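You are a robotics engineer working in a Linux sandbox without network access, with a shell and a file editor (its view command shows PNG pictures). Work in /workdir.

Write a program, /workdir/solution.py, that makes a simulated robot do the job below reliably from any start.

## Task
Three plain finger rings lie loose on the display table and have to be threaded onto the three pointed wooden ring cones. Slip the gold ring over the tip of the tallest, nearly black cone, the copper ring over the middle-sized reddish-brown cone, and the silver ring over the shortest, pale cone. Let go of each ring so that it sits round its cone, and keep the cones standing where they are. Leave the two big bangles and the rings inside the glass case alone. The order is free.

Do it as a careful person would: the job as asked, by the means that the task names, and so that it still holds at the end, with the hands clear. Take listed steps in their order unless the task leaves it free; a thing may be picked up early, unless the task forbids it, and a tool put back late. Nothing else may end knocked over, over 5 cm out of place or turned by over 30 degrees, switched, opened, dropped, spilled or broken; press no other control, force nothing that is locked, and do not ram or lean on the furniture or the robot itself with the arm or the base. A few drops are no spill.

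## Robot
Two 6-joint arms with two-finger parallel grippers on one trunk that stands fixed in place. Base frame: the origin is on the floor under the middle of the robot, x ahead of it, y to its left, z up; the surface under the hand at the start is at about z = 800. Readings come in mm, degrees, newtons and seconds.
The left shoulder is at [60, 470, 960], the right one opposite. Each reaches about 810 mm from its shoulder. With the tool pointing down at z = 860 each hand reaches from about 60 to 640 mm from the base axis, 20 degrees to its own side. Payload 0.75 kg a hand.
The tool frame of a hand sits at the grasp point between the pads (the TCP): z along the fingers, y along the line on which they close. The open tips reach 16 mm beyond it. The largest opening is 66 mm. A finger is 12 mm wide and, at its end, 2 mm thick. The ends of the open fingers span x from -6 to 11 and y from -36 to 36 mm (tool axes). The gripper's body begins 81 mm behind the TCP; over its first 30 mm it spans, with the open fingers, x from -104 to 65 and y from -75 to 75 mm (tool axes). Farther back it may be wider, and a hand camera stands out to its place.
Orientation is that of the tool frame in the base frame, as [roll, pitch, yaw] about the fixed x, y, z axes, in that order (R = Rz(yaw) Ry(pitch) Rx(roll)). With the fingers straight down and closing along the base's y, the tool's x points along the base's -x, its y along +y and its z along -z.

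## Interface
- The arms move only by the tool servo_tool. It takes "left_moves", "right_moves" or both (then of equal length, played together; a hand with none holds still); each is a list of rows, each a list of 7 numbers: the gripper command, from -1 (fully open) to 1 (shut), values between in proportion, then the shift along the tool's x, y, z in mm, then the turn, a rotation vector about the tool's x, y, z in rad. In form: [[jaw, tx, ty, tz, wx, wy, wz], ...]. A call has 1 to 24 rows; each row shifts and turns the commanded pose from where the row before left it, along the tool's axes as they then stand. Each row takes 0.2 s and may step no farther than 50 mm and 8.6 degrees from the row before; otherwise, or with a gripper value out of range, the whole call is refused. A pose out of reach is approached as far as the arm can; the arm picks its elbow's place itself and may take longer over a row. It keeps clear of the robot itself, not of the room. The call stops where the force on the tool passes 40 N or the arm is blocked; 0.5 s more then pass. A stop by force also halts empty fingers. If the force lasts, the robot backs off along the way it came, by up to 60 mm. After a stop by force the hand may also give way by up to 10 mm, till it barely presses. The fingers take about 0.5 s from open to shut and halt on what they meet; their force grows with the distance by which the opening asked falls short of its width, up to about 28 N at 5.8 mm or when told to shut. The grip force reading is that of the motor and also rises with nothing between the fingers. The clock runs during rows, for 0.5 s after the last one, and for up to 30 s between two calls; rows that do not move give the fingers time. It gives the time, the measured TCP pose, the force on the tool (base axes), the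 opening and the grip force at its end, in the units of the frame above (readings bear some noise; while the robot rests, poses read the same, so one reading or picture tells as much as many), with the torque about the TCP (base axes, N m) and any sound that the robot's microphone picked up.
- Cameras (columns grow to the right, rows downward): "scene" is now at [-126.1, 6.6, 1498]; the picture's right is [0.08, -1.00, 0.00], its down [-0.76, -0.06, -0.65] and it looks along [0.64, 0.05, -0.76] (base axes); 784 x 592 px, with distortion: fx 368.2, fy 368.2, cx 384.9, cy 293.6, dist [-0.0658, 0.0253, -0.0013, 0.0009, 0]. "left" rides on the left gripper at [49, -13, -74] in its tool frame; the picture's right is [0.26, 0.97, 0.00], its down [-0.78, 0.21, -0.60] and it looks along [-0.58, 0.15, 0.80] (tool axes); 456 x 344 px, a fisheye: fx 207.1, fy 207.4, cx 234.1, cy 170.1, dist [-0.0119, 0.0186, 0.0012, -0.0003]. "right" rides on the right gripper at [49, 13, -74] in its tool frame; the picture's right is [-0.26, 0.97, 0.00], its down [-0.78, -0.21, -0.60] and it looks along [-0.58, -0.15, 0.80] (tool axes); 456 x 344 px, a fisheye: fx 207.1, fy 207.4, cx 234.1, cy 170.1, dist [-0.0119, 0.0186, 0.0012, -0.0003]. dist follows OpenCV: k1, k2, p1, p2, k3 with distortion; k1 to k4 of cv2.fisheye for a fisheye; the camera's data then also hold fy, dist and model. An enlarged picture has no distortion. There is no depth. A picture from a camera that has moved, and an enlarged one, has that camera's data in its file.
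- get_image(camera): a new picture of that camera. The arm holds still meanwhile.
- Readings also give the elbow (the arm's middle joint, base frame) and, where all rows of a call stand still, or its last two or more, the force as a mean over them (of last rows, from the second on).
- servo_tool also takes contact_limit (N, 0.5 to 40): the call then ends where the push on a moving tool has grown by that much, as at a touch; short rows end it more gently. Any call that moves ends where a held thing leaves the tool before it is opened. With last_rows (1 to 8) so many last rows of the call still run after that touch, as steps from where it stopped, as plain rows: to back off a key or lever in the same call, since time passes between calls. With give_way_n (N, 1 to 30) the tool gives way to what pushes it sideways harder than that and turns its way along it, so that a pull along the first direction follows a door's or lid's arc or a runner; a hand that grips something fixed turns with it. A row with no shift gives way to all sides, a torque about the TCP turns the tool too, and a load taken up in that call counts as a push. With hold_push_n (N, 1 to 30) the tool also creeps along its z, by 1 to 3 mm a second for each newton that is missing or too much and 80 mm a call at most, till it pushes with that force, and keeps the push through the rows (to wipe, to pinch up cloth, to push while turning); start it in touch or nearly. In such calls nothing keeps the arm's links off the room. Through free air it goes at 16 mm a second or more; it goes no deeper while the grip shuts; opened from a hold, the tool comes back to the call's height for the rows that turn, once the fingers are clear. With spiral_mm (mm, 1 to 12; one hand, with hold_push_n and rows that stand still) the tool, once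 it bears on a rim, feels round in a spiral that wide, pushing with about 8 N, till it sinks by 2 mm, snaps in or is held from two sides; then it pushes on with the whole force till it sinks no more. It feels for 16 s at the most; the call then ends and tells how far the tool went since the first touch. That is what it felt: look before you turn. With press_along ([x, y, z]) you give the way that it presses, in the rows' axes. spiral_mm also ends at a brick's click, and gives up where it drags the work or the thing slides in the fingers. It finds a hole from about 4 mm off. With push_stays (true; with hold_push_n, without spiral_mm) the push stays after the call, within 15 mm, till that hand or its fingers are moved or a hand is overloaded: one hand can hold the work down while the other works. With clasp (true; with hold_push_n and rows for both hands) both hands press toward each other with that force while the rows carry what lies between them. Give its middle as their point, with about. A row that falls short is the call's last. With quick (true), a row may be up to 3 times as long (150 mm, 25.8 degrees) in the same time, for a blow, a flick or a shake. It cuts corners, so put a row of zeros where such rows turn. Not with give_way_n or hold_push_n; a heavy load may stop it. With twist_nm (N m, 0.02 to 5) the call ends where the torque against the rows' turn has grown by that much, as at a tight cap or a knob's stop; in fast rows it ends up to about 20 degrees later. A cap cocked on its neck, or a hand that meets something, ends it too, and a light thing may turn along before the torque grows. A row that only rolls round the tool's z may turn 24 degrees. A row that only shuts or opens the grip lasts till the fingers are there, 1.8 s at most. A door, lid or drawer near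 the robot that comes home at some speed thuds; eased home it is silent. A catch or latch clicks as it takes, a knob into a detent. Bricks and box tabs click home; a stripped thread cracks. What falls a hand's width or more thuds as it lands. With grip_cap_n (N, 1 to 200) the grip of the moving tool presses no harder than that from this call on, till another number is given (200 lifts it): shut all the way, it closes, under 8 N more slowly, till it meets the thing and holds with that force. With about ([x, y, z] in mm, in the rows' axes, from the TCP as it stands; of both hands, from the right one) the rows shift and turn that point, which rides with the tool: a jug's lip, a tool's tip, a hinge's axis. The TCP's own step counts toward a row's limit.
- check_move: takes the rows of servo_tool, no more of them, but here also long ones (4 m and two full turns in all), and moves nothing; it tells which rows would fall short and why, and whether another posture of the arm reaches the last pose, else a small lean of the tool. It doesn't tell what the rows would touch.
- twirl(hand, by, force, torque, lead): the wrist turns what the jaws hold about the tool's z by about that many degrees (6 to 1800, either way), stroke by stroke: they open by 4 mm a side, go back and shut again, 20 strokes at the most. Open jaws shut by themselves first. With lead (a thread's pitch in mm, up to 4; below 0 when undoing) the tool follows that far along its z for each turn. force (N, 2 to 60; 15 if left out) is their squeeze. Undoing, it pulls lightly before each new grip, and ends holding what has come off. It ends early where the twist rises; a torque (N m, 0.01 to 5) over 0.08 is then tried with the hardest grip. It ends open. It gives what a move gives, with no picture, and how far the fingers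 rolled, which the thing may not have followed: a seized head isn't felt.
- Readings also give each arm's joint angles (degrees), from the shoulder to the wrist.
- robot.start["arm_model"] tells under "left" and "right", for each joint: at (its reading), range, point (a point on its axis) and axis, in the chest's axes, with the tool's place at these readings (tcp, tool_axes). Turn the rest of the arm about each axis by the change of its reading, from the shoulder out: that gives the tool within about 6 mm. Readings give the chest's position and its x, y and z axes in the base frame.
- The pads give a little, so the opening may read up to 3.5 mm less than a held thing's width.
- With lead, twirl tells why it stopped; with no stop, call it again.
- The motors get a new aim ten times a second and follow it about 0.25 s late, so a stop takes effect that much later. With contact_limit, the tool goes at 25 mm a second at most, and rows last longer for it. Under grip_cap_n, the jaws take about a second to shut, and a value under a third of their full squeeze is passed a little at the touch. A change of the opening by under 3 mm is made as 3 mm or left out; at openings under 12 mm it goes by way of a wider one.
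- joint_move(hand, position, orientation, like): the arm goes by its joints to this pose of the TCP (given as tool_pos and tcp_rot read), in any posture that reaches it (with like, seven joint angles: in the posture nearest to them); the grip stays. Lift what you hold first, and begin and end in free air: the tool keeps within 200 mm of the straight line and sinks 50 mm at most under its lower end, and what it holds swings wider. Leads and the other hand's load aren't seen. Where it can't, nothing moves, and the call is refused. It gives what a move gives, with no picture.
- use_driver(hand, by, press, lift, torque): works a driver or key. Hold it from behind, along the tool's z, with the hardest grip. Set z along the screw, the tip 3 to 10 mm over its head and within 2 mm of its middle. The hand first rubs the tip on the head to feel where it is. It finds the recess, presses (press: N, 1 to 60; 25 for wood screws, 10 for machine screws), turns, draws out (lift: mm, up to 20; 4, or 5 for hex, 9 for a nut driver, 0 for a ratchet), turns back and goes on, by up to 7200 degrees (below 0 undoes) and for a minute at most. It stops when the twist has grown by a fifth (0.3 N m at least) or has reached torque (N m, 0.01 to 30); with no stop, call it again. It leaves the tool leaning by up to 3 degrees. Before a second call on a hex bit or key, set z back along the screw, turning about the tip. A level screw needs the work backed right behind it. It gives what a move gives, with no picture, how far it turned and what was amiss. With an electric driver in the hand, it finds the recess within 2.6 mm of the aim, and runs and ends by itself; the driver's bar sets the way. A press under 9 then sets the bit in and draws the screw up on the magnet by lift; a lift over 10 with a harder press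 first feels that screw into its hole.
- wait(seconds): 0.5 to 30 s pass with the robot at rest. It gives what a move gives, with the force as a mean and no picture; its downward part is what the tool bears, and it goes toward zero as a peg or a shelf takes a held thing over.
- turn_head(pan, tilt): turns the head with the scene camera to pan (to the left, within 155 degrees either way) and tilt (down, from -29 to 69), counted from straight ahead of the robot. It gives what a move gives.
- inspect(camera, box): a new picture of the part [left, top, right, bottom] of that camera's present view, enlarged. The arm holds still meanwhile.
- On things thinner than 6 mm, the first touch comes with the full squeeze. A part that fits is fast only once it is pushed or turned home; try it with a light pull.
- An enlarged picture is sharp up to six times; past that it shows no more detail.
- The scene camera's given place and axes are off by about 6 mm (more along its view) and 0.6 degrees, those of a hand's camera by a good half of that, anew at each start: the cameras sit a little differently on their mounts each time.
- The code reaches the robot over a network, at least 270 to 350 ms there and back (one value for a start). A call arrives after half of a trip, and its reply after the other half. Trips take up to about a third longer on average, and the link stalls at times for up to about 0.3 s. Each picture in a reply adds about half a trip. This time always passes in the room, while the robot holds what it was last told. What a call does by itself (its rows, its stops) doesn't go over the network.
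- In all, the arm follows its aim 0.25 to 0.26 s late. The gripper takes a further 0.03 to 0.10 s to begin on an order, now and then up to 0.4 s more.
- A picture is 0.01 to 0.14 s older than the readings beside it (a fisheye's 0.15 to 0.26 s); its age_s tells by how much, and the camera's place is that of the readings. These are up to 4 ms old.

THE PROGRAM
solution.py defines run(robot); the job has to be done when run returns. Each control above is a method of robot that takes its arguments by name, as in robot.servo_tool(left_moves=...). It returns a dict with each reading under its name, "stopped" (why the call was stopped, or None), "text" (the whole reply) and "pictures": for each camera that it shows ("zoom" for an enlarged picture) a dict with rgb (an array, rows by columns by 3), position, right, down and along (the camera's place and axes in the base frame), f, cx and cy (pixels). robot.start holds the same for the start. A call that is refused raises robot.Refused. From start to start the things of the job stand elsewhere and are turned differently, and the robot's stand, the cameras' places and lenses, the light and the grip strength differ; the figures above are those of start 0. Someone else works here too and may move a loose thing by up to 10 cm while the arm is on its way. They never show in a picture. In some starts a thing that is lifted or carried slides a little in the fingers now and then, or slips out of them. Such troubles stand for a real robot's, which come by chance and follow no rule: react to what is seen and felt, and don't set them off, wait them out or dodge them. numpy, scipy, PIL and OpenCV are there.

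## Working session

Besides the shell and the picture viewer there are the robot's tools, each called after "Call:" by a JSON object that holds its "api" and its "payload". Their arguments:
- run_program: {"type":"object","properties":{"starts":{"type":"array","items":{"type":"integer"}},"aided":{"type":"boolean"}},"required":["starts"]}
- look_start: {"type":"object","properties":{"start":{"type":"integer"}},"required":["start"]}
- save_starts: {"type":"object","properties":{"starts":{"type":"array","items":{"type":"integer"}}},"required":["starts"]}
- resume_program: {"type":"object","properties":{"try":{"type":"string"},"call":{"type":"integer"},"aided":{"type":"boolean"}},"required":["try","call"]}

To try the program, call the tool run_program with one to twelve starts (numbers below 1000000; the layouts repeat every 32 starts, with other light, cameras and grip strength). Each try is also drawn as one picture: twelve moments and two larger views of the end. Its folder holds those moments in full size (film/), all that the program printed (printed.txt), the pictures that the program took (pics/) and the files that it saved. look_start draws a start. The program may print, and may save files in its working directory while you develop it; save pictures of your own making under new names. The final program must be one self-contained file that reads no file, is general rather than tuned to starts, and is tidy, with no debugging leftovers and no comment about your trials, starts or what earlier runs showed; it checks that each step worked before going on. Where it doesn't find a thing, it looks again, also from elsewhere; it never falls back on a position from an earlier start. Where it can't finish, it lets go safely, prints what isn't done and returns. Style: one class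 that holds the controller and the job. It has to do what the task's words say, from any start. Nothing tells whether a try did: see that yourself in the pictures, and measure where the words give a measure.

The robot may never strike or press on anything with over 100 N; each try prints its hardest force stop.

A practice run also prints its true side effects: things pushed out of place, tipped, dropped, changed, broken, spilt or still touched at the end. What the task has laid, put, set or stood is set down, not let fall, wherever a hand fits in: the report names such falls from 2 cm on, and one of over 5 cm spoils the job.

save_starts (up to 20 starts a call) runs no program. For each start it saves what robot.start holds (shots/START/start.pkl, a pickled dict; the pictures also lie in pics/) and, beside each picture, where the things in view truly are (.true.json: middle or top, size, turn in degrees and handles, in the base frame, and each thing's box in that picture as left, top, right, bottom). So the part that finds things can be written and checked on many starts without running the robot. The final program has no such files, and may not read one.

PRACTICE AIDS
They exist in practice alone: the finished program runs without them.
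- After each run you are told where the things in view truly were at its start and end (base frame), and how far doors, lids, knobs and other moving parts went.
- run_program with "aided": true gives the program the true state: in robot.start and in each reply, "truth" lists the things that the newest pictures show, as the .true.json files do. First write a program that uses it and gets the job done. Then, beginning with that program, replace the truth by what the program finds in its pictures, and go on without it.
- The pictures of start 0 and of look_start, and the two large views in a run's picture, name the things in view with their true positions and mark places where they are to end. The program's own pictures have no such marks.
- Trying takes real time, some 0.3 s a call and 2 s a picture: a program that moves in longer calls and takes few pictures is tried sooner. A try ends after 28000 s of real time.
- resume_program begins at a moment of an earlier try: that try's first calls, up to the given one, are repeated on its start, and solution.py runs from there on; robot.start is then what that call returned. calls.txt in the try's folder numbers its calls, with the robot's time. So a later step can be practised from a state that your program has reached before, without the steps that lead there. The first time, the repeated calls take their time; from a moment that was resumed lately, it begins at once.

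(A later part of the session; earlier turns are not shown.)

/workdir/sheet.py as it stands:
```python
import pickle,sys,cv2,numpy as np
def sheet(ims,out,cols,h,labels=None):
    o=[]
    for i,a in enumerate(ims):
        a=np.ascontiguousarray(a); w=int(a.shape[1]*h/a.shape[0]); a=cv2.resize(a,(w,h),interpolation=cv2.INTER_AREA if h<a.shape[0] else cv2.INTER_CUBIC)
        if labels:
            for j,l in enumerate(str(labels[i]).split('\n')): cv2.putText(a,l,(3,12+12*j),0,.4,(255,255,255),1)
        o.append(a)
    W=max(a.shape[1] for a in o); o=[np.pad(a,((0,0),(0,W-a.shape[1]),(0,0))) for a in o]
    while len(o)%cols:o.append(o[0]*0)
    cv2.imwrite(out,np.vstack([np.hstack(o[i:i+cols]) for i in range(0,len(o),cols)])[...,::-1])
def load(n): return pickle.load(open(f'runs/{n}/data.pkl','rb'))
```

Call:
{"api": "run_program", "payload": {"starts": [100,101,102,103,104,105,106,107,108,109,110,111]}}

```text
start 100: the program ran to its end; ended at 608 s after 226 calls; force stops 0; side effects: wide ring tipped; picture: runs/021_start100/film.png
truly, at the start (base frame, mm): plain ring middle [269.0, 99.0, 802.0], turned -171.0 degrees; ring cone middle [350.0, 256.0, 842.0], turned 43.0 degrees; plain ring middle [260.0, -165.0, 802.0], turned 124.0 degrees; ring cone middle [288.0, -18.0, 835.0], turned -24.0 degrees; plain ring middle [257.0, -316.0, 802.0], turned 85.0 degrees; ring cone middle [393.0, -133.0, 825.0], turned 131.0 degrees; copper bangle middle [467.0, 100.0, 806.0], turned -90.0 degrees; silver bangle middle [467.0, 200.0, 806.0], turned -90.0 degrees; ring box lid middle [472.0, 320.0, 829.0], turned -96.0 degrees; ring box middle [472.0, 320.0, 816.0], turned -96.0 degrees; jewellery tray middle [522.0, -210.0, 808.0],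 turned -90.0 degrees; ring box lid middle [472.0, 410.0, 829.0], turned -82.0 degrees; ring box middle [472.0, 410.0, 816.0], turned -82.0 degrees; round palm bag middle [714.0, -19.0, 819.0], turned -90.0 degrees
truly, at the end (base frame, mm): plain ring middle [349.0, 256.0, 887.0], turned -145.0 degrees; ring cone middle [350.0, 256.0, 842.0], turned 43.0 degrees; plain ring middle [289.0, -18.0, 872.0], turned 137.0 degrees; ring cone middle [288.0, -18.0, 835.0], turned -24.0 degrees; plain ring middle [375.0, -121.0, 810.0], turned 31.0 degrees; ring cone middle [393.0, -133.0, 825.0], turned 131.0 degrees; ring box lid middle [472.0, 410.0, 829.0], turned -82.0 degrees; ring box middle [472.0, 410.0, 816.0], turned -82.0 degrees; ring box lid middle [472.0, 320.0, 829.0], turned -96.0 degrees; sponge middle [520.0, -450.0, 816.0]; ring box middle [472.0, 320.0, 816.0], turned -96.0 degrees; earring card middle [520.0, -580.0, 803.0], turned -96.0 degrees; silver bangle middle [467.0, 200.0, 806.0], turned -90.0 degrees; card wallet middle [520.0, -710.0, 804.0], turned -83.0 degrees; jewellery tray middle [522.0, -210.0, 808.0], turned -90.0 degrees
truly, parts that move: long glass case lid turns from 0 (shut) to 105 (open) degrees: -0 at the start, -0 to -0 on the way, -0 at the end
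Trouble: the right arm was stopped: stopped in row 8 (right hand): the held thing left the tool; the commanded pose is now the measured one.
Not done: the silver ring is not on its cone.
Done: the copper ring is on its cone.
Done: the gold ring is on its cone.

start 101: the program ran to its end; ended at 275 s after 129 calls; force stops 0; side effects: none; picture: runs/021_start101/film.png
truly, at the start (base frame, mm): plain ring middle [339.0, -24.0, 802.0], turned -138.0 degrees; ring cone middle [354.0, 35.0, 842.0], turned -1.0 degrees; plain ring middle [312.0, -143.0, 802.0], turned -108.0 degrees; ring cone middle [401.0, -85.0, 835.0], turned -17.0 degrees; plain ring middle [415.0, -339.0, 802.0], turned 158.0 degrees; ring cone middle [408.0, -228.0, 825.0], turned -156.0 degrees; copper bangle middle [570.0, 53.0, 806.0], turned -90.0 degrees; silver bangle middle [570.0, 153.0, 806.0], turned -90.0 degrees; jewellery tray middle [572.0, -110.0, 808.0], turned -90.0 degrees; ring box lid middle [575.0, 273.0, 829.0], turned -96.0 degrees; ring box middle [575.0, 273.0, 816.0], turned -96.0 degrees; sponge middle [570.0, -350.0, 816.0]; ring box lid middle [575.0, 363.0, 829.0], turned -82.0 degrees; earring card middle [570.0, -480.0, 803.0], turned -96.0 degrees; ring box middle [575.0, 363.0, 816.0], turned -82.0 degrees; round palm bag middle [764.0, 81.0, 819.0], turned -90.0 degrees
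truly, at the end (base frame, mm): plain ring middle [354.0, 35.0, 887.0], turned -120.0 degrees; ring cone middle [354.0, 35.0, 842.0], turned -1.0 degrees; plain ring middle [401.0, -85.0, 872.0], turned -128.0 degrees; ring cone middle [401.0, -85.0, 835.0], turned -17.0 degrees; plain ring middle [409.0, -228.0, 852.0], turned 177.0 degrees; ring cone middle [408.0, -228.0, 825.0], turned -156.0 degrees; ring box lid middle [575.0, 363.0, 829.0], turned -82.0 degrees; earring card middle [570.0, -480.0, 803.0], turned -96.0 degrees; ring box middle [575.0, 363.0, 816.0], turned -82.0 degrees; sponge middle [570.0, -350.0, 816.0]; card wallet middle [570.0, -610.0, 804.0], turned -83.0 degrees; ring box lid middle [575.0, 273.0, 829.0], turned -96.0 degrees; ring box middle [575.0, 273.0, 816.0], turned -96.0 degrees
truly, parts that move: long glass case lid turns from 0 (shut) to 105 (open) degrees: -0 at the start, -0 to -0 on the way, -0 at the end
Done: the silver ring is on its cone.
Done: the copper ring is on its cone.
Done: the gold ring is on its cone.

start 102: the program ran to its end; ended at 322 s after 144 calls; force stops 0; side effects: none; picture: runs/021_start102/film.png
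truly, at the start (base frame, mm): plain ring middle [256.0, 27.0, 802.0], turned -55.0 degrees; ring cone middle [287.0, 81.0, 842.0], turned -4.0 degrees; plain ring middle [367.0, -277.0, 802.0], turned 10.0 degrees; ring cone middle [289.0, -87.0, 835.0], turned -176.0 degrees; plain ring middle [392.0, -354.0, 802.0], turned -96.0 degrees; ring cone middle [284.0, -237.0, 825.0], turned -74.0 degrees; sponge middle [520.0, -400.0, 816.0]; copper bangle middle [520.0, -2.0, 806.0], turned -90.0 degrees; earring card middle [520.0, -530.0, 803.0], turned -96.0 degrees; silver bangle middle [520.0, 98.0, 806.0], turned -90.0 degrees; jewellery tray middle [522.0, -160.0, 808.0], turned -90.0 degrees; ring box lid middle [525.0, 218.0, 829.0], turned -96.0 degrees; ring box middle [525.0, 218.0, 816.0], turned -96.0 degrees; card wallet middle [520.0, -660.0, 804.0], turned -83.0 degrees; bead brooch middle [710.0, -427.0, 813.0], turned -90.0 degrees; long glass case lid middle [790.0, -397.0, 857.0], turned to -0.0 degrees (shut 0.0, open 105.0)
truly, at the end (base frame, mm): plain ring middle [287.0, 80.0, 887.0], turned -56.0 degrees; ring cone middle [287.0, 81.0, 842.0], turned -4.0 degrees; plain ring middle [288.0, -86.0, 872.0], turned 25.0 degrees; ring cone middle [289.0, -87.0, 835.0], turned -176.0 degrees; plain ring middle [284.0, -237.0, 852.0], turned -66.0 degrees; ring cone middle [284.0, -237.0, 825.0], turned -74.0 degrees; sponge middle [520.0, -400.0, 816.0]; earring card middle [520.0, -530.0, 803.0], turned -96.0 degrees; ring box lid middle [525.0, 308.0, 829.0], turned -82.0 degrees; ring box middle [525.0, 308.0, 816.0], turned -82.0 degrees; card wallet middle [520.0, -660.0, 804.0], turned -83.0 degrees; ring box lid middle [525.0,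 218.0, 829.0], turned -96.0 degrees; ring box middle [525.0, 218.0, 816.0], turned -96.0 degrees
truly, parts that move: long glass case lid turns from 0 (shut) to 105 (open) degrees: -0 at the start, -0 to -0 on the way, -0 at the end
Trouble: the ring is not where it was seen.
Done: the silver ring is on its cone.
Done: the copper ring is on its cone.
Done: the gold ring is on its cone.

start 103: the program ran to its end; ended at 286 s after 129 calls; force stops 0; side effects: none; picture: runs/021_start103/film.png
truly, at the start (base frame, mm): plain ring middle [402.0, 18.0, 802.0], turned 47.0 degrees; ring cone middle [395.0, 167.0, 842.0], turned 124.0 degrees; plain ring middle [293.0, -119.0, 802.0], turned 130.0 degrees; ring cone middle [314.0, -16.0, 835.0], turned -69.0 degrees; plain ring middle [334.0, -148.0, 802.0], turned -62.0 degrees; ring cone middle [373.0, -210.0, 825.0], turned 124.0 degrees; jewellery tray middle [522.0, -210.0, 808.0], turned -90.0 degrees; sponge middle [520.0, -450.0, 816.0]; copper bangle middle [558.0, 100.0, 806.0], turned -90.0 degrees; silver bangle middle [558.0, 200.0, 806.0], turned -90.0 degrees; basket lid middle [750.0, -220.0, 863.0], turned -90.0 degrees; small basket middle [749.0, -227.0, 828.0], turned -90.0 degrees; ring box lid middle [563.0, 320.0, 829.0], turned -96.0 degrees
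truly, at the end (base frame, mm): plain ring middle [395.0, 167.0, 887.0], turned 66.0 degrees; ring cone middle [395.0, 167.0, 842.0], turned 124.0 degrees; plain ring middle [314.0, -16.0, 872.0], turned 146.0 degrees; ring cone middle [314.0, -16.0, 835.0], turned -69.0 degrees; plain ring middle [372.0, -211.0, 852.0], turned -120.0 degrees; ring cone middle [373.0, -210.0, 825.0], turned 124.0 degrees; sponge middle [520.0, -450.0, 816.0]; ring box lid middle [563.0, 410.0, 829.0], turned -82.0 degrees; earring card middle [520.0, -580.0, 803.0], turned -96.0 degrees; ring box middle [563.0, 410.0, 816.0], turned -82.0 degrees; ring box lid middle [563.0, 320.0, 829.0], turned -96.0 degrees; ring box middle [563.0, 320.0, 816.0], turned -96.0 degrees; card wallet middle [520.0, -710.0, 804.0], turned -83.0 degrees; jewellery tray middle [522.0, -210.0, 808.0], turned -90.0 degrees; silver bangle middle [558.0, 200.0, 806.0], turned -90.0 degrees
Done: the silver ring is on its cone.
Done: the copper ring is on its cone.
Done: the gold ring is on its cone.

start 104: the program ran to its end; ended at 268 s after 122 calls; force stops 0; side effects: none; picture: runs/021_start104/film.png
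truly, at the start (base frame, mm): plain ring middle [280.0, -71.0, 802.0], turned -45.0 degrees; ring cone middle [309.0, 7.0, 842.0], turned -87.0 degrees; plain ring middle [319.0, -323.0, 802.0], turned 84.0 degrees; ring cone middle [325.0, -54.0, 835.0], turned -93.0 degrees; plain ring middle [269.0, -434.0, 802.0], turned -82.0 degrees; ring cone middle [415.0, -314.0, 825.0], turned 7.0 degrees; copper bangle middle [520.0, -21.0, 806.0], turned -90.0 degrees; silver bangle middle [520.0, 79.0, 806.0], turned -90.0 degrees; ring box lid middle [525.0, 199.0, 829.0], turned -96.0 degrees; jewellery tray middle [522.0, -210.0, 808.0], turned -90.0 degrees; ring box middle [525.0, 199.0, 816.0], turned -96.0 degrees; sponge middle [520.0, -450.0, 816.0]; ring box lid middle [525.0, 289.0, 829.0], turned -82.0 degrees; ring box middle [525.0, 289.0, 816.0], turned -82.0 degrees; earring card middle [520.0, -580.0, 803.0], turned -96.0 degrees
truly, at the end (base frame, mm): plain ring middle [309.0, 7.0, 887.0], turned -3.0 degrees; ring cone middle [309.0, 7.0, 842.0], turned -87.0 degrees; plain ring middle [324.0, -54.0, 872.0], turned 136.0 degrees; ring cone middle [325.0, -54.0, 835.0], turned -93.0 degrees; plain ring middle [415.0, -315.0, 852.0], turned -66.0 degrees; ring cone middle [415.0, -314.0, 825.0], turned 7.0 degrees; sponge middle [520.0, -450.0, 816.0]; earring card middle [520.0, -580.0, 803.0], turned -96.0 degrees; ring box lid middle [525.0, 289.0, 829.0], turned -82.0 degrees; ring box middle [525.0, 289.0, 816.0], turned -82.0 degrees; card wallet middle [520.0, -710.0, 804.0], turned -83.0 degrees; jewellery tray middle [522.0, -210.0, 808.0], turned -90.0 degrees; ring box lid middle [525.0, 199.0, 829.0], turned -96.0 degrees; ring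 box middle [525.0, 199.0, 816.0], turned -96.0 degrees
truly, parts that move: long glass case lid turns from 0 (shut) to 105 (open) degrees: -0 at the start, -0 to -0 on the way, -0 at the end
Done: the silver ring is on its cone.
Done: the copper ring is on its cone.
Done: the gold ring is on its cone.

start 105: the program ran to its end; ended at 290 s after 127 calls; force stops 0; side effects: none; picture: runs/021_start105/film.png
truly, at the start (base frame, mm): plain ring middle [456.0, 16.0, 802.0], turned 41.0 degrees; ring cone middle [401.0, 75.0, 842.0], turned 54.0 degrees; plain ring middle [389.0, -255.0, 802.0], turned -63.0 degrees; ring cone middle [390.0, -208.0, 835.0], turned -96.0 degrees; plain ring middle [396.0, -458.0, 802.0], turned 65.0 degrees; ring cone middle [311.0, -324.0, 825.0], turned 145.0 degrees; ring box lid middle [575.0, 261.0, 829.0], turned -82.0 degrees; ring box middle [575.0, 261.0, 816.0], turned -82.0 degrees; sponge middle [570.0, -450.0, 816.0]; earring card middle [570.0, -580.0, 803.0], turned -96.0 degrees
truly, at the end (base frame, mm): plain ring middle [400.0, 75.0, 887.0], turned 27.0 degrees; ring cone middle [401.0, 75.0, 842.0], turned 53.0 degrees; plain ring middle [390.0, -208.0, 872.0], turned -107.0 degrees; ring cone middle [390.0, -208.0, 835.0], turned -96.0 degrees; plain ring middle [312.0, -325.0, 852.0], turned 99.0 degrees; ring cone middle [311.0, -324.0, 825.0], turned 145.0 degrees; sponge middle [570.0, -450.0, 816.0]; earring card middle [570.0, -580.0, 803.0], turned -96.0 degrees; ring box lid middle [575.0, 261.0, 829.0], turned -82.0 degrees; ring box middle [575.0, 261.0, 816.0], turned -82.0 degrees; card wallet middle [570.0, -710.0, 804.0], turned -83.0 degrees; jewellery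 tray middle [572.0, -210.0, 808.0], turned -90.0 degrees
truly, parts that move: long glass case lid turns from 0 (shut) to 105 (open) degrees: -0 at the start, -0 to -0 on the way, -0 at the end
Done: the silver ring is on its cone.
Done: the copper ring is on its cone.
Done: the gold ring is on its cone.

start 106: the program ran to its end; ended at 260 s after 118 calls; force stops 0; side effects: none; picture: runs/021_start106/film.png
truly, at the start (base frame, mm): plain ring middle [391.0, 104.0, 802.0], turned -41.0 degrees; ring cone middle [284.0, 243.0, 842.0], turned 96.0 degrees; plain ring middle [359.0, -123.0, 802.0], turned 37.0 degrees; ring cone middle [284.0, -84.0, 835.0], turned -152.0 degrees; plain ring middle [331.0, -315.0, 802.0], turned 175.0 degrees; ring cone middle [386.0, -301.0, 825.0], turned 131.0 degrees; jewellery tray middle [522.0, -160.0, 808.0], turned -90.0 degrees; sponge middle [520.0, -400.0, 816.0]; copper bangle middle [520.0, 76.0, 806.0], turned -90.0 degrees; silver bangle middle [520.0, 176.0, 806.0], turned -90.0 degrees; ring box lid middle [525.0, 296.0, 829.0], turned -96.0 degrees; ring box middle [525.0, 296.0, 816.0], turned -96.0 degrees; earring card middle [520.0, -530.0, 803.0], turned -96.0 degrees; basket lid middle [750.0, -170.0, 863.0], turned -90.0 degrees; small basket middle [749.0, -177.0, 828.0], turned -90.0 degrees; ring box lid middle [525.0, 386.0, 829.0], turned -82.0 degrees
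truly, at the end (base frame, mm): plain ring middle [285.0, 243.0, 887.0], turned -45.0 degrees; ring cone middle [284.0, 243.0, 842.0], turned 96.0 degrees; plain ring middle [284.0, -84.0, 872.0], turned 38.0 degrees; ring cone middle [284.0, -84.0, 835.0], turned -152.0 degrees; plain ring middle [386.0, -301.0, 852.0], turned -178.0 degrees; ring cone middle [386.0, -301.0, 825.0], turned 131.0 degrees; ring box lid middle [525.0, 386.0, 829.0], turned -82.0 degrees; sponge middle [520.0, -400.0, 816.0]; ring box middle [525.0, 386.0, 816.0], turned -82.0 degrees; earring card middle [520.0, -530.0, 803.0], turned -96.0 degrees; ring box lid middle [525.0, 296.0, 829.0], turned -96.0 degrees; ring box middle [525.0, 296.0, 816.0], turned -96.0 degrees; card wallet middle [520.0, -660.0, 804.0], turned -83.0 degrees; silver bangle middle [520.0, 176.0, 806.0], turned -90.0 degrees; jewellery tray middle [522.0, -160.0, 808.0], turned -90.0 degrees
Done: the silver ring is on its cone.
Done: the copper ring is on its cone.
Done: the gold ring is on its cone.

start 107: the program ran to its end; ended at 580 s after 222 calls; force stops 0; side effects: none; picture: runs/021_start107/film.png
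truly, at the start (base frame, mm): plain ring middle [241.0, -35.0, 802.0], turned -146.0 degrees; ring cone middle [273.0, 108.0, 842.0], turned 179.0 degrees; plain ring middle [408.0, -85.0, 802.0], turned -94.0 degrees; ring cone middle [335.0, -38.0, 835.0], turned 116.0 degrees; plain ring middle [308.0, -287.0, 802.0], turned -174.0 degrees; ring cone middle [342.0, -172.0, 825.0], turned 7.0 degrees; copper bangle middle [520.0, 10.0, 806.0], turned -90.0 degrees; silver bangle middle [520.0, 110.0, 806.0], turned -90.0 degrees; ring box lid middle [525.0, 230.0, 829.0], turned -96.0 degrees; sponge middle [520.0, -400.0, 816.0]; ring box middle [525.0, 230.0, 816.0], turned -96.0 degrees; jewellery tray middle [522.0, -160.0, 808.0], turned -90.0 degrees; ring box lid middle [525.0, 320.0, 829.0], turned -82.0 degrees; ring box middle [525.0, 320.0, 816.0], turned -82.0 degrees; earring card middle [520.0, -530.0, 803.0], turned -96.0 degrees; round palm bag middle [714.0, 31.0, 819.0], turned -90.0 degrees
truly, at the end (base frame, mm): plain ring middle [241.0, -35.0, 802.0], turned -146.0 degrees; ring cone middle [273.0, 108.0, 842.0], turned 179.0 degrees; plain ring middle [335.0, -38.0, 872.0], turned -86.0 degrees; ring cone middle [335.0, -38.0, 835.0], turned 116.0 degrees; plain ring middle [342.0, -173.0, 852.0], turned -167.0 degrees; ring cone middle [342.0, -172.0, 825.0], turned 7.0 degrees; sponge middle [520.0, -400.0, 816.0]; earring card middle [520.0, -530.0, 803.0], turned -96.0 degrees; ring box lid middle [525.0, 320.0, 829.0], turned -82.0 degrees; ring box middle [525.0, 320.0, 816.0], turned -82.0 degrees; card wallet middle [520.0, -660.0, 804.0], turned -83.0 degrees; ring box lid middle [525.0, 230.0, 829.0], turned -96.0 degrees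; ring box middle [525.0, 230.0, 816.0], turned -96.0 degrees; jewellery tray middle [522.0, -160.0, 808.0], turned -90.0 degrees
truly, parts that move: long glass case lid turns from 0 (shut) to 105 (open) degrees: -0 at the start, -0 to -0 on the way, -0 at the end
Trouble: the hand camera does not confirm the ring between the fingers.
Trouble: the hand camera does not confirm the ring between the fingers.
Done: the silver ring is on its cone.
Done: the copper ring is on its cone.
Not done: the gold ring is not on its cone.

start 108: the program ran to its end; ended at 323 s after 145 calls; force stops 0; side effects: none; picture: runs/021_start108/film.png
truly, at the start (base frame, mm): plain ring middle [313.0, 109.0, 802.0], turned 34.0 degrees; ring cone middle [363.0, 89.0, 842.0], turned -88.0 degrees; plain ring middle [276.0, -88.0, 802.0], turned -84.0 degrees; ring cone middle [359.0, -18.0, 835.0], turned 120.0 degrees; plain ring middle [267.0, -322.0, 802.0], turned 37.0 degrees; ring cone middle [407.0, -197.0, 825.0], turned 30.0 degrees; copper bangle middle [472.0, 100.0, 806.0], turned -90.0 degrees; sponge middle [520.0, -450.0, 816.0]; silver bangle middle [472.0, 200.0, 806.0], turned -90.0 degrees; jewellery tray middle [522.0, -210.0, 808.0], turned -90.0 degrees; ring box lid middle [477.0, 320.0, 829.0], turned -96.0 degrees; ring box middle [477.0, 320.0, 816.0], turned -96.0 degrees; earring card middle [520.0, -580.0, 803.0], turned -96.0 degrees; ring box lid middle [477.0, 410.0, 829.0], turned -82.0 degrees; bead brooch middle [710.0, -477.0, 813.0], turned -90.0 degrees; ring box middle [477.0, 410.0, 816.0], turned -82.0 degrees
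truly, at the end (base frame, mm): plain ring middle [362.0, 88.0, 887.0], turned 15.0 degrees; ring cone middle [363.0, 89.0, 842.0], turned -88.0 degrees; plain ring middle [359.0, -18.0, 872.0], turned -88.0 degrees; ring cone middle [359.0, -18.0, 835.0], turned 119.0 degrees; plain ring middle [408.0, -198.0, 852.0], turned 56.0 degrees; ring cone middle [407.0, -197.0, 825.0], turned 30.0 degrees; ring box lid middle [477.0, 410.0, 829.0], turned -82.0 degrees; ring box middle [477.0, 410.0, 816.0], turned -82.0 degrees; ring box lid middle [477.0, 320.0, 829.0], turned -96.0 degrees; sponge middle [520.0, -450.0, 816.0]; ring box middle [477.0, 320.0, 816.0], turned -96.0 degrees; earring card middle [520.0, -580.0, 803.0], turned -96.0 degrees; silver bangle middle [472.0, 200.0, 806.0], turned -90.0 degrees; jewellery tray middle [522.0, -210.0, 808.0], turned -90.0 degrees; card wallet middle [520.0, -710.0, 804.0], turned -83.0 degrees
Trouble: the ring is not where it was seen.
Done: the silver ring is on its cone.
Done: the copper ring is on its cone.
Done: the gold ring is on its cone.

start 109: the program ran to its end; ended at 262 s after 122 calls; force stops 0; side effects: none; picture: runs/021_start109/film.png
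truly, at the start (base frame, mm): plain ring middle [366.0, 53.0, 802.0], turned 180.0 degrees; ring cone middle [353.0, 234.0, 842.0], turned -104.0 degrees; plain ring middle [357.0, -23.0, 802.0], turned -178.0 degrees; ring cone middle [425.0, 9.0, 835.0], turned -65.0 degrees; plain ring middle [290.0, -320.0, 802.0], turned -7.0 degrees; ring cone middle [337.0, -252.0, 825.0], turned -133.0 degrees; copper bangle middle [473.0, 100.0, 806.0], turned -90.0 degrees; silver bangle middle [473.0, 200.0, 806.0], turned -90.0 degrees; ring box lid middle [478.0, 320.0, 829.0], turned -96.0 degrees; jewellery tray middle [522.0, -210.0, 808.0], turned -90.0 degrees; ring box middle [478.0, 320.0, 816.0], turned -96.0 degrees; ring box lid middle [478.0, 410.0, 829.0], turned -82.0 degrees
truly, at the end (base frame, mm): plain ring middle [353.0, 233.0, 887.0], turned -166.0 degrees; ring cone middle [353.0, 234.0, 842.0], turned -104.0 degrees; plain ring middle [424.0, 9.0, 872.0], turned 177.0 degrees; ring cone middle [425.0, 9.0, 835.0], turned -65.0 degrees; plain ring middle [337.0, -251.0, 852.0], turned 4.0 degrees; ring cone middle [337.0, -252.0, 825.0], turned -133.0 degrees; ring box lid middle [478.0, 410.0, 829.0], turned -82.0 degrees; ring box middle [478.0, 410.0, 816.0], turned -82.0 degrees; ring box lid middle [478.0, 320.0, 829.0], turned -96.0 degrees; sponge middle [520.0, -450.0, 816.0]; ring box middle [478.0, 320.0, 816.0], turned -96.0 degrees; earring card middle [520.0, -580.0, 803.0], turned -96.0 degrees; silver bangle middle [473.0, 200.0, 806.0], turned -90.0 degrees; card wallet middle [520.0, -710.0, 804.0], turned -83.0 degrees; jewellery tray middle [522.0, -210.0, 808.0], turned -90.0 degrees
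Done: the silver ring is on its cone.
Done: the copper ring is on its cone.
Done: the gold ring is on its cone.

start 110: the program ran to its end; ended at 288 s after 129 calls; force stops 0; side effects: none; picture: runs/021_start110/film.png
truly, at the start (base frame, mm): plain ring middle [320.0, 209.0, 802.0], turned -108.0 degrees; ring cone middle [351.0, 371.0, 842.0], turned 174.0 degrees; plain ring middle [301.0, 36.0, 802.0], turned -115.0 degrees; ring cone middle [414.0, 118.0, 835.0], turned -26.0 degrees; plain ring middle [393.0, -59.0, 802.0], turned 78.0 degrees; ring cone middle [464.0, -75.0, 825.0], turned 127.0 degrees; ring box lid middle [575.0, 460.0, 829.0], turned -96.0 degrees; silver bangle middle [570.0, 340.0, 806.0], turned -90.0 degrees; ring box middle [575.0, 460.0, 816.0], turned -96.0 degrees; copper bangle middle [570.0, 240.0, 806.0], turned -90.0 degrees; jewellery tray middle [572.0, -110.0, 808.0], turned -90.0 degrees; ring box lid middle [575.0, 550.0, 829.0], turned -82.0 degrees; ring box middle [575.0, 550.0, 816.0], turned -82.0 degrees
truly, at the end (base frame, mm): plain ring middle [351.0, 371.0, 887.0], turned -82.0 degrees; ring cone middle [351.0, 371.0, 842.0], turned 174.0 degrees; plain ring middle [413.0, 118.0, 872.0], turned -97.0 degrees; ring cone middle [414.0, 118.0, 835.0], turned -26.0 degrees; plain ring middle [464.0, -76.0, 852.0], turned 100.0 degrees; ring cone middle [464.0, -75.0, 825.0], turned 127.0 degrees; ring box lid middle [575.0, 460.0, 829.0], turned -96.0 degrees; ring box lid middle [575.0, 550.0, 829.0], turned -82.0 degrees; ring box middle [575.0, 460.0, 816.0], turned -96.0 degrees; earring card middle [570.0, -480.0, 803.0], turned -96.0 degrees; ring box middle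 [575.0, 550.0, 816.0], turned -82.0 degrees; sponge middle [570.0, -350.0, 816.0]; silver bangle middle [570.0, 340.0, 806.0], turned -90.0 degrees; card wallet middle [570.0, -610.0, 804.0], turned -83.0 degrees; copper bangle middle [570.0, 240.0, 806.0], turned -90.0 degrees
Done: the silver ring is on its cone.
Done: the copper ring is on its cone.
Done: the gold ring is on its cone.

start 111: the program ran to its end; ended at 276 s after 123 calls; force stops 0; side effects: none; picture: runs/021_start111/film.png
truly, at the start (base frame, mm): plain ring middle [276.0, 155.0, 802.0], turned -125.0 degrees; ring cone middle [305.0, 298.0, 842.0], turned -91.0 degrees; plain ring middle [275.0, -26.0, 802.0], turned -60.0 degrees; ring cone middle [345.0, 74.0, 835.0], turned 19.0 degrees; plain ring middle [262.0, -227.0, 802.0], turned 151.0 degrees; ring cone middle [429.0, -213.0, 825.0], turned -74.0 degrees; jewellery tray middle [522.0, -110.0, 808.0], turned -90.0 degrees; sponge middle [520.0, -350.0, 816.0]; copper bangle middle [520.0, 136.0, 806.0], turned -90.0 degrees; silver bangle middle [520.0, 236.0, 806.0], turned -90.0 degrees; ring box lid middle [525.0, 356.0, 829.0], turned -96.0 degrees; ring box middle [525.0, 356.0, 816.0], turned -96.0 degrees; basket lid middle [750.0, -120.0, 863.0], turned -90.0 degrees; ring box lid middle [525.0, 446.0, 829.0], turned -82.0 degrees; small basket middle [749.0, -127.0, 828.0], turned -90.0 degrees; ring box middle [525.0, 446.0, 816.0], turned -82.0 degrees
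truly, at the end (base frame, mm): plain ring middle [305.0, 297.0, 887.0], turned -106.0 degrees; ring cone middle [305.0, 298.0, 842.0], turned -91.0 degrees; plain ring middle [344.0, 74.0, 872.0], turned -53.0 degrees; ring cone middle [345.0, 74.0, 835.0], turned 18.0 degrees; plain ring middle [429.0, -213.0, 852.0], turned 135.0 degrees; ring cone middle [429.0, -213.0, 825.0], turned -74.0 degrees; ring box lid middle [525.0, 446.0, 829.0], turned -82.0 degrees; ring box middle [525.0, 446.0, 816.0], turned -82.0 degrees; ring box lid middle [525.0, 356.0, 829.0], turned -96.0 degrees; earring card middle [520.0, -480.0, 803.0], turned -96.0 degrees; ring box middle [525.0, 356.0, 816.0], turned -96.0 degrees; sponge middle [520.0, -350.0, 816.0]; card wallet middle [520.0, -610.0, 804.0], turned -83.0 degrees; silver bangle middle [520.0, 236.0, 806.0], turned -90.0 degrees
Done: the silver ring is on its cone.
Done: the copper ring is on its cone.
Done: the gold ring is on its cone.
```

```bash
cd /workdir && ls runs/021_start107 runs/021_start107/pics | head -40; cat runs/021_start107/calls.txt | cut -c1-150 | sed -n 75,230p; cat sv.py
```

```text
runs/021_start107:
calls.txt
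film
film.png
pics
printed.txt
solution.py

runs/021_start107/pics:
000_left.json
000_left.png
000_right.json
000_right.png
000_scene.json
000_scene.png
002_scene.json
002_scene.png
008_zoom.json
008_zoom.png
009_zoom.json
009_zoom.png
010_zoom.json
010_zoom.png
011_zoom.json
011_zoom.png
012_zoom.json
012_zoom.png
013_zoom.json
013_zoom.png
015_zoom.json
015_zoom.png
016_zoom.json
016_zoom.png
019_zoom.json
019_zoom.png
020_zoom.json
020_zoom.png
023_zoom.json
023_zoom.png
025_zoom.json
75 166.1 s servo_tool
76 166.4 s inspect
77 170.6 s servo_tool
78 170.9 s inspect
79 175.1 s servo_tool
80 175.4 s inspect
81 178.1 s servo_tool
82 181.5 s servo_tool
83 187.2 s servo_tool
84 189.2 s servo_tool
85 189.5 s inspect
86 190.1 s inspect
87 190.6 s inspect
88 191.2 s inspect
89 191.7 s inspect
90 198.0 s inspect
91 198.6 s inspect
92 199.4 s inspect
93 208.4 s servo_tool
94 211.3 s servo_tool
95 211.6 s inspect
96 212.6 s inspect
97 216.8 s servo_tool
98 218.6 s servo_tool
99 218.9 s inspect
100 222.1 s servo_tool
101 222.4 s inspect
102 227.3 s servo_tool
103 230.0 s servo_tool
104 235.7 s servo_tool
105 238.5 s servo_tool
106 238.8 s inspect
107 239.3 s inspect
108 239.9 s inspect
109 240.4 s inspect
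110 241.0 s inspect
111 246.5 s inspect
112 247.3 s inspect
113 248.1 s inspect
114 258.0 s servo_tool
115 260.8 s servo_tool
116 261.1 s inspect
117 265.7 s servo_tool
118 266.0 s inspect
119 269.2 s servo_tool
120 269.5 s inspect
121 274.7 s servo_tool
122 280.4 s servo_tool
123 283.2 s servo_tool
124 283.5 s inspect
125 284.0 s inspect
126 284.6 s inspect
127 285.2 s inspect
128 285.7 s inspect
129 292.1 s inspect
130 292.8 s inspect
131 293.6 s inspect
132 301.3 s servo_tool
133 301.6 s inspect
134 305.7 s servo_tool
135 306.0 s inspect
136 311.5 s servo_tool
137 311.8 s inspect
138 323.7 s servo_tool
139 324.0 s inspect
140 332.4 s servo_tool
141 332.7 s inspect
142 342.7 s servo_tool
143 345.7 s servo_tool
144 346.0 s inspect
145 350.1 s servo_tool
146 350.4 s inspect
147 356.3 s servo_tool
148 356.6 s inspect
149 368.7 s servo_tool
150 369.1 s inspect
151 375.7 s servo_tool
152 376.0 s inspect
153 382.6 s servo_tool
154 382.9 s inspect
155 383.6 s inspect
156 384.4 s inspect
157 385.2 s inspect
158 385.7 s inspect
159 386.3 s inspect
160 386.8 s inspect
161 387.4 s inspect
162 393.0 s inspect
163 393.8 s inspect
164 394.6 s inspect
165 401.7 s servo_tool
166 402.0 s inspect
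167 406.1 s servo_tool
168 406.4 s inspect
169 412.1 s servo_tool
170 412.4 s inspect
171 424.7 s servo_tool
172 425.0 s inspect
173 431.6 s servo_tool
174 431.9 s inspect
175 438.2 s servo_tool
176 441.2 s servo_tool
177 441.5 s inspect
178 445.6 s servo_tool
179 445.9 s inspect
180 451.4 s servo_tool
181 451.7 s inspect
182 464.4 s servo_tool
183 464.7 s inspect
184 471.4 s servo_tool
185 471.7 s inspect
186 479.9 s servo_tool
187 480.2 s inspect
188 480.9 s inspect
189 481.7 s inspect
190 482.4 s inspect
191 483.0 s inspect
192 483.5 s inspect
193 484.1 s inspect
194 484.7 s inspect
195 491.3 s inspect
196 492.1 s inspect
197 492.9 s inspect
198 500.3 s servo_tool
199 500.6 s inspect
200 504.7 s servo_tool
201 505.1 s inspect
202 511.5 s servo_tool
203 511.8 s inspect
204 522.0 s servo_tool
205 522.3 s inspect
206 529.9 s servo_tool
207 530.2 s inspect
208 536.1 s servo_tool
209 539.1 s servo_tool
210 539.5 s inspect
211 543.6 s servo_tool
212 543.9 s inspect
213 549.7 s servo_tool
214 550.0 s inspect
215 562.4 s servo_tool
216 562.7 s inspect
217 567.5 s servo_tool
218 567.8 s inspect
219 578.1 s servo_tool
220 578.4 s inspect
221 579.2 s inspect
222 579.9 s inspect
import sys,cv2,numpy as np
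from sheet import *
# usage: sv.py run out cols h ids... (id+ = no overlay)
d=load(sys.argv[1]); ims=[];L=[]
for a in sys.argv[5:]:
    i=int(a.rstrip('+')); v=d['views'][i]; im=cv2.imdecode(v['png'],1).copy(); l=f"{i} {v['by'][0]}"
    if not a.endswith('+'):
        for f in d['fits']:
            if f['view']==i and f['by']!='<listcomp>' and not (f['by']=='fit_cone' and sys.argv[1][:3]=='018') and (f['sup']>.45 or v['by'][0]!='survey'):
                for u in f['uv']: cv2.circle(im,(int(u[0]*16),int(u[1]*16)),16,(0,255,0),-1,cv2.LINE_AA,4)
                l+=' %.2f'%f['sup']
    ims.append(im);L.append(l)
sheet(ims,'v/'+sys.argv[2],int(sys.argv[3]),int(sys.argv[4]),L)
```

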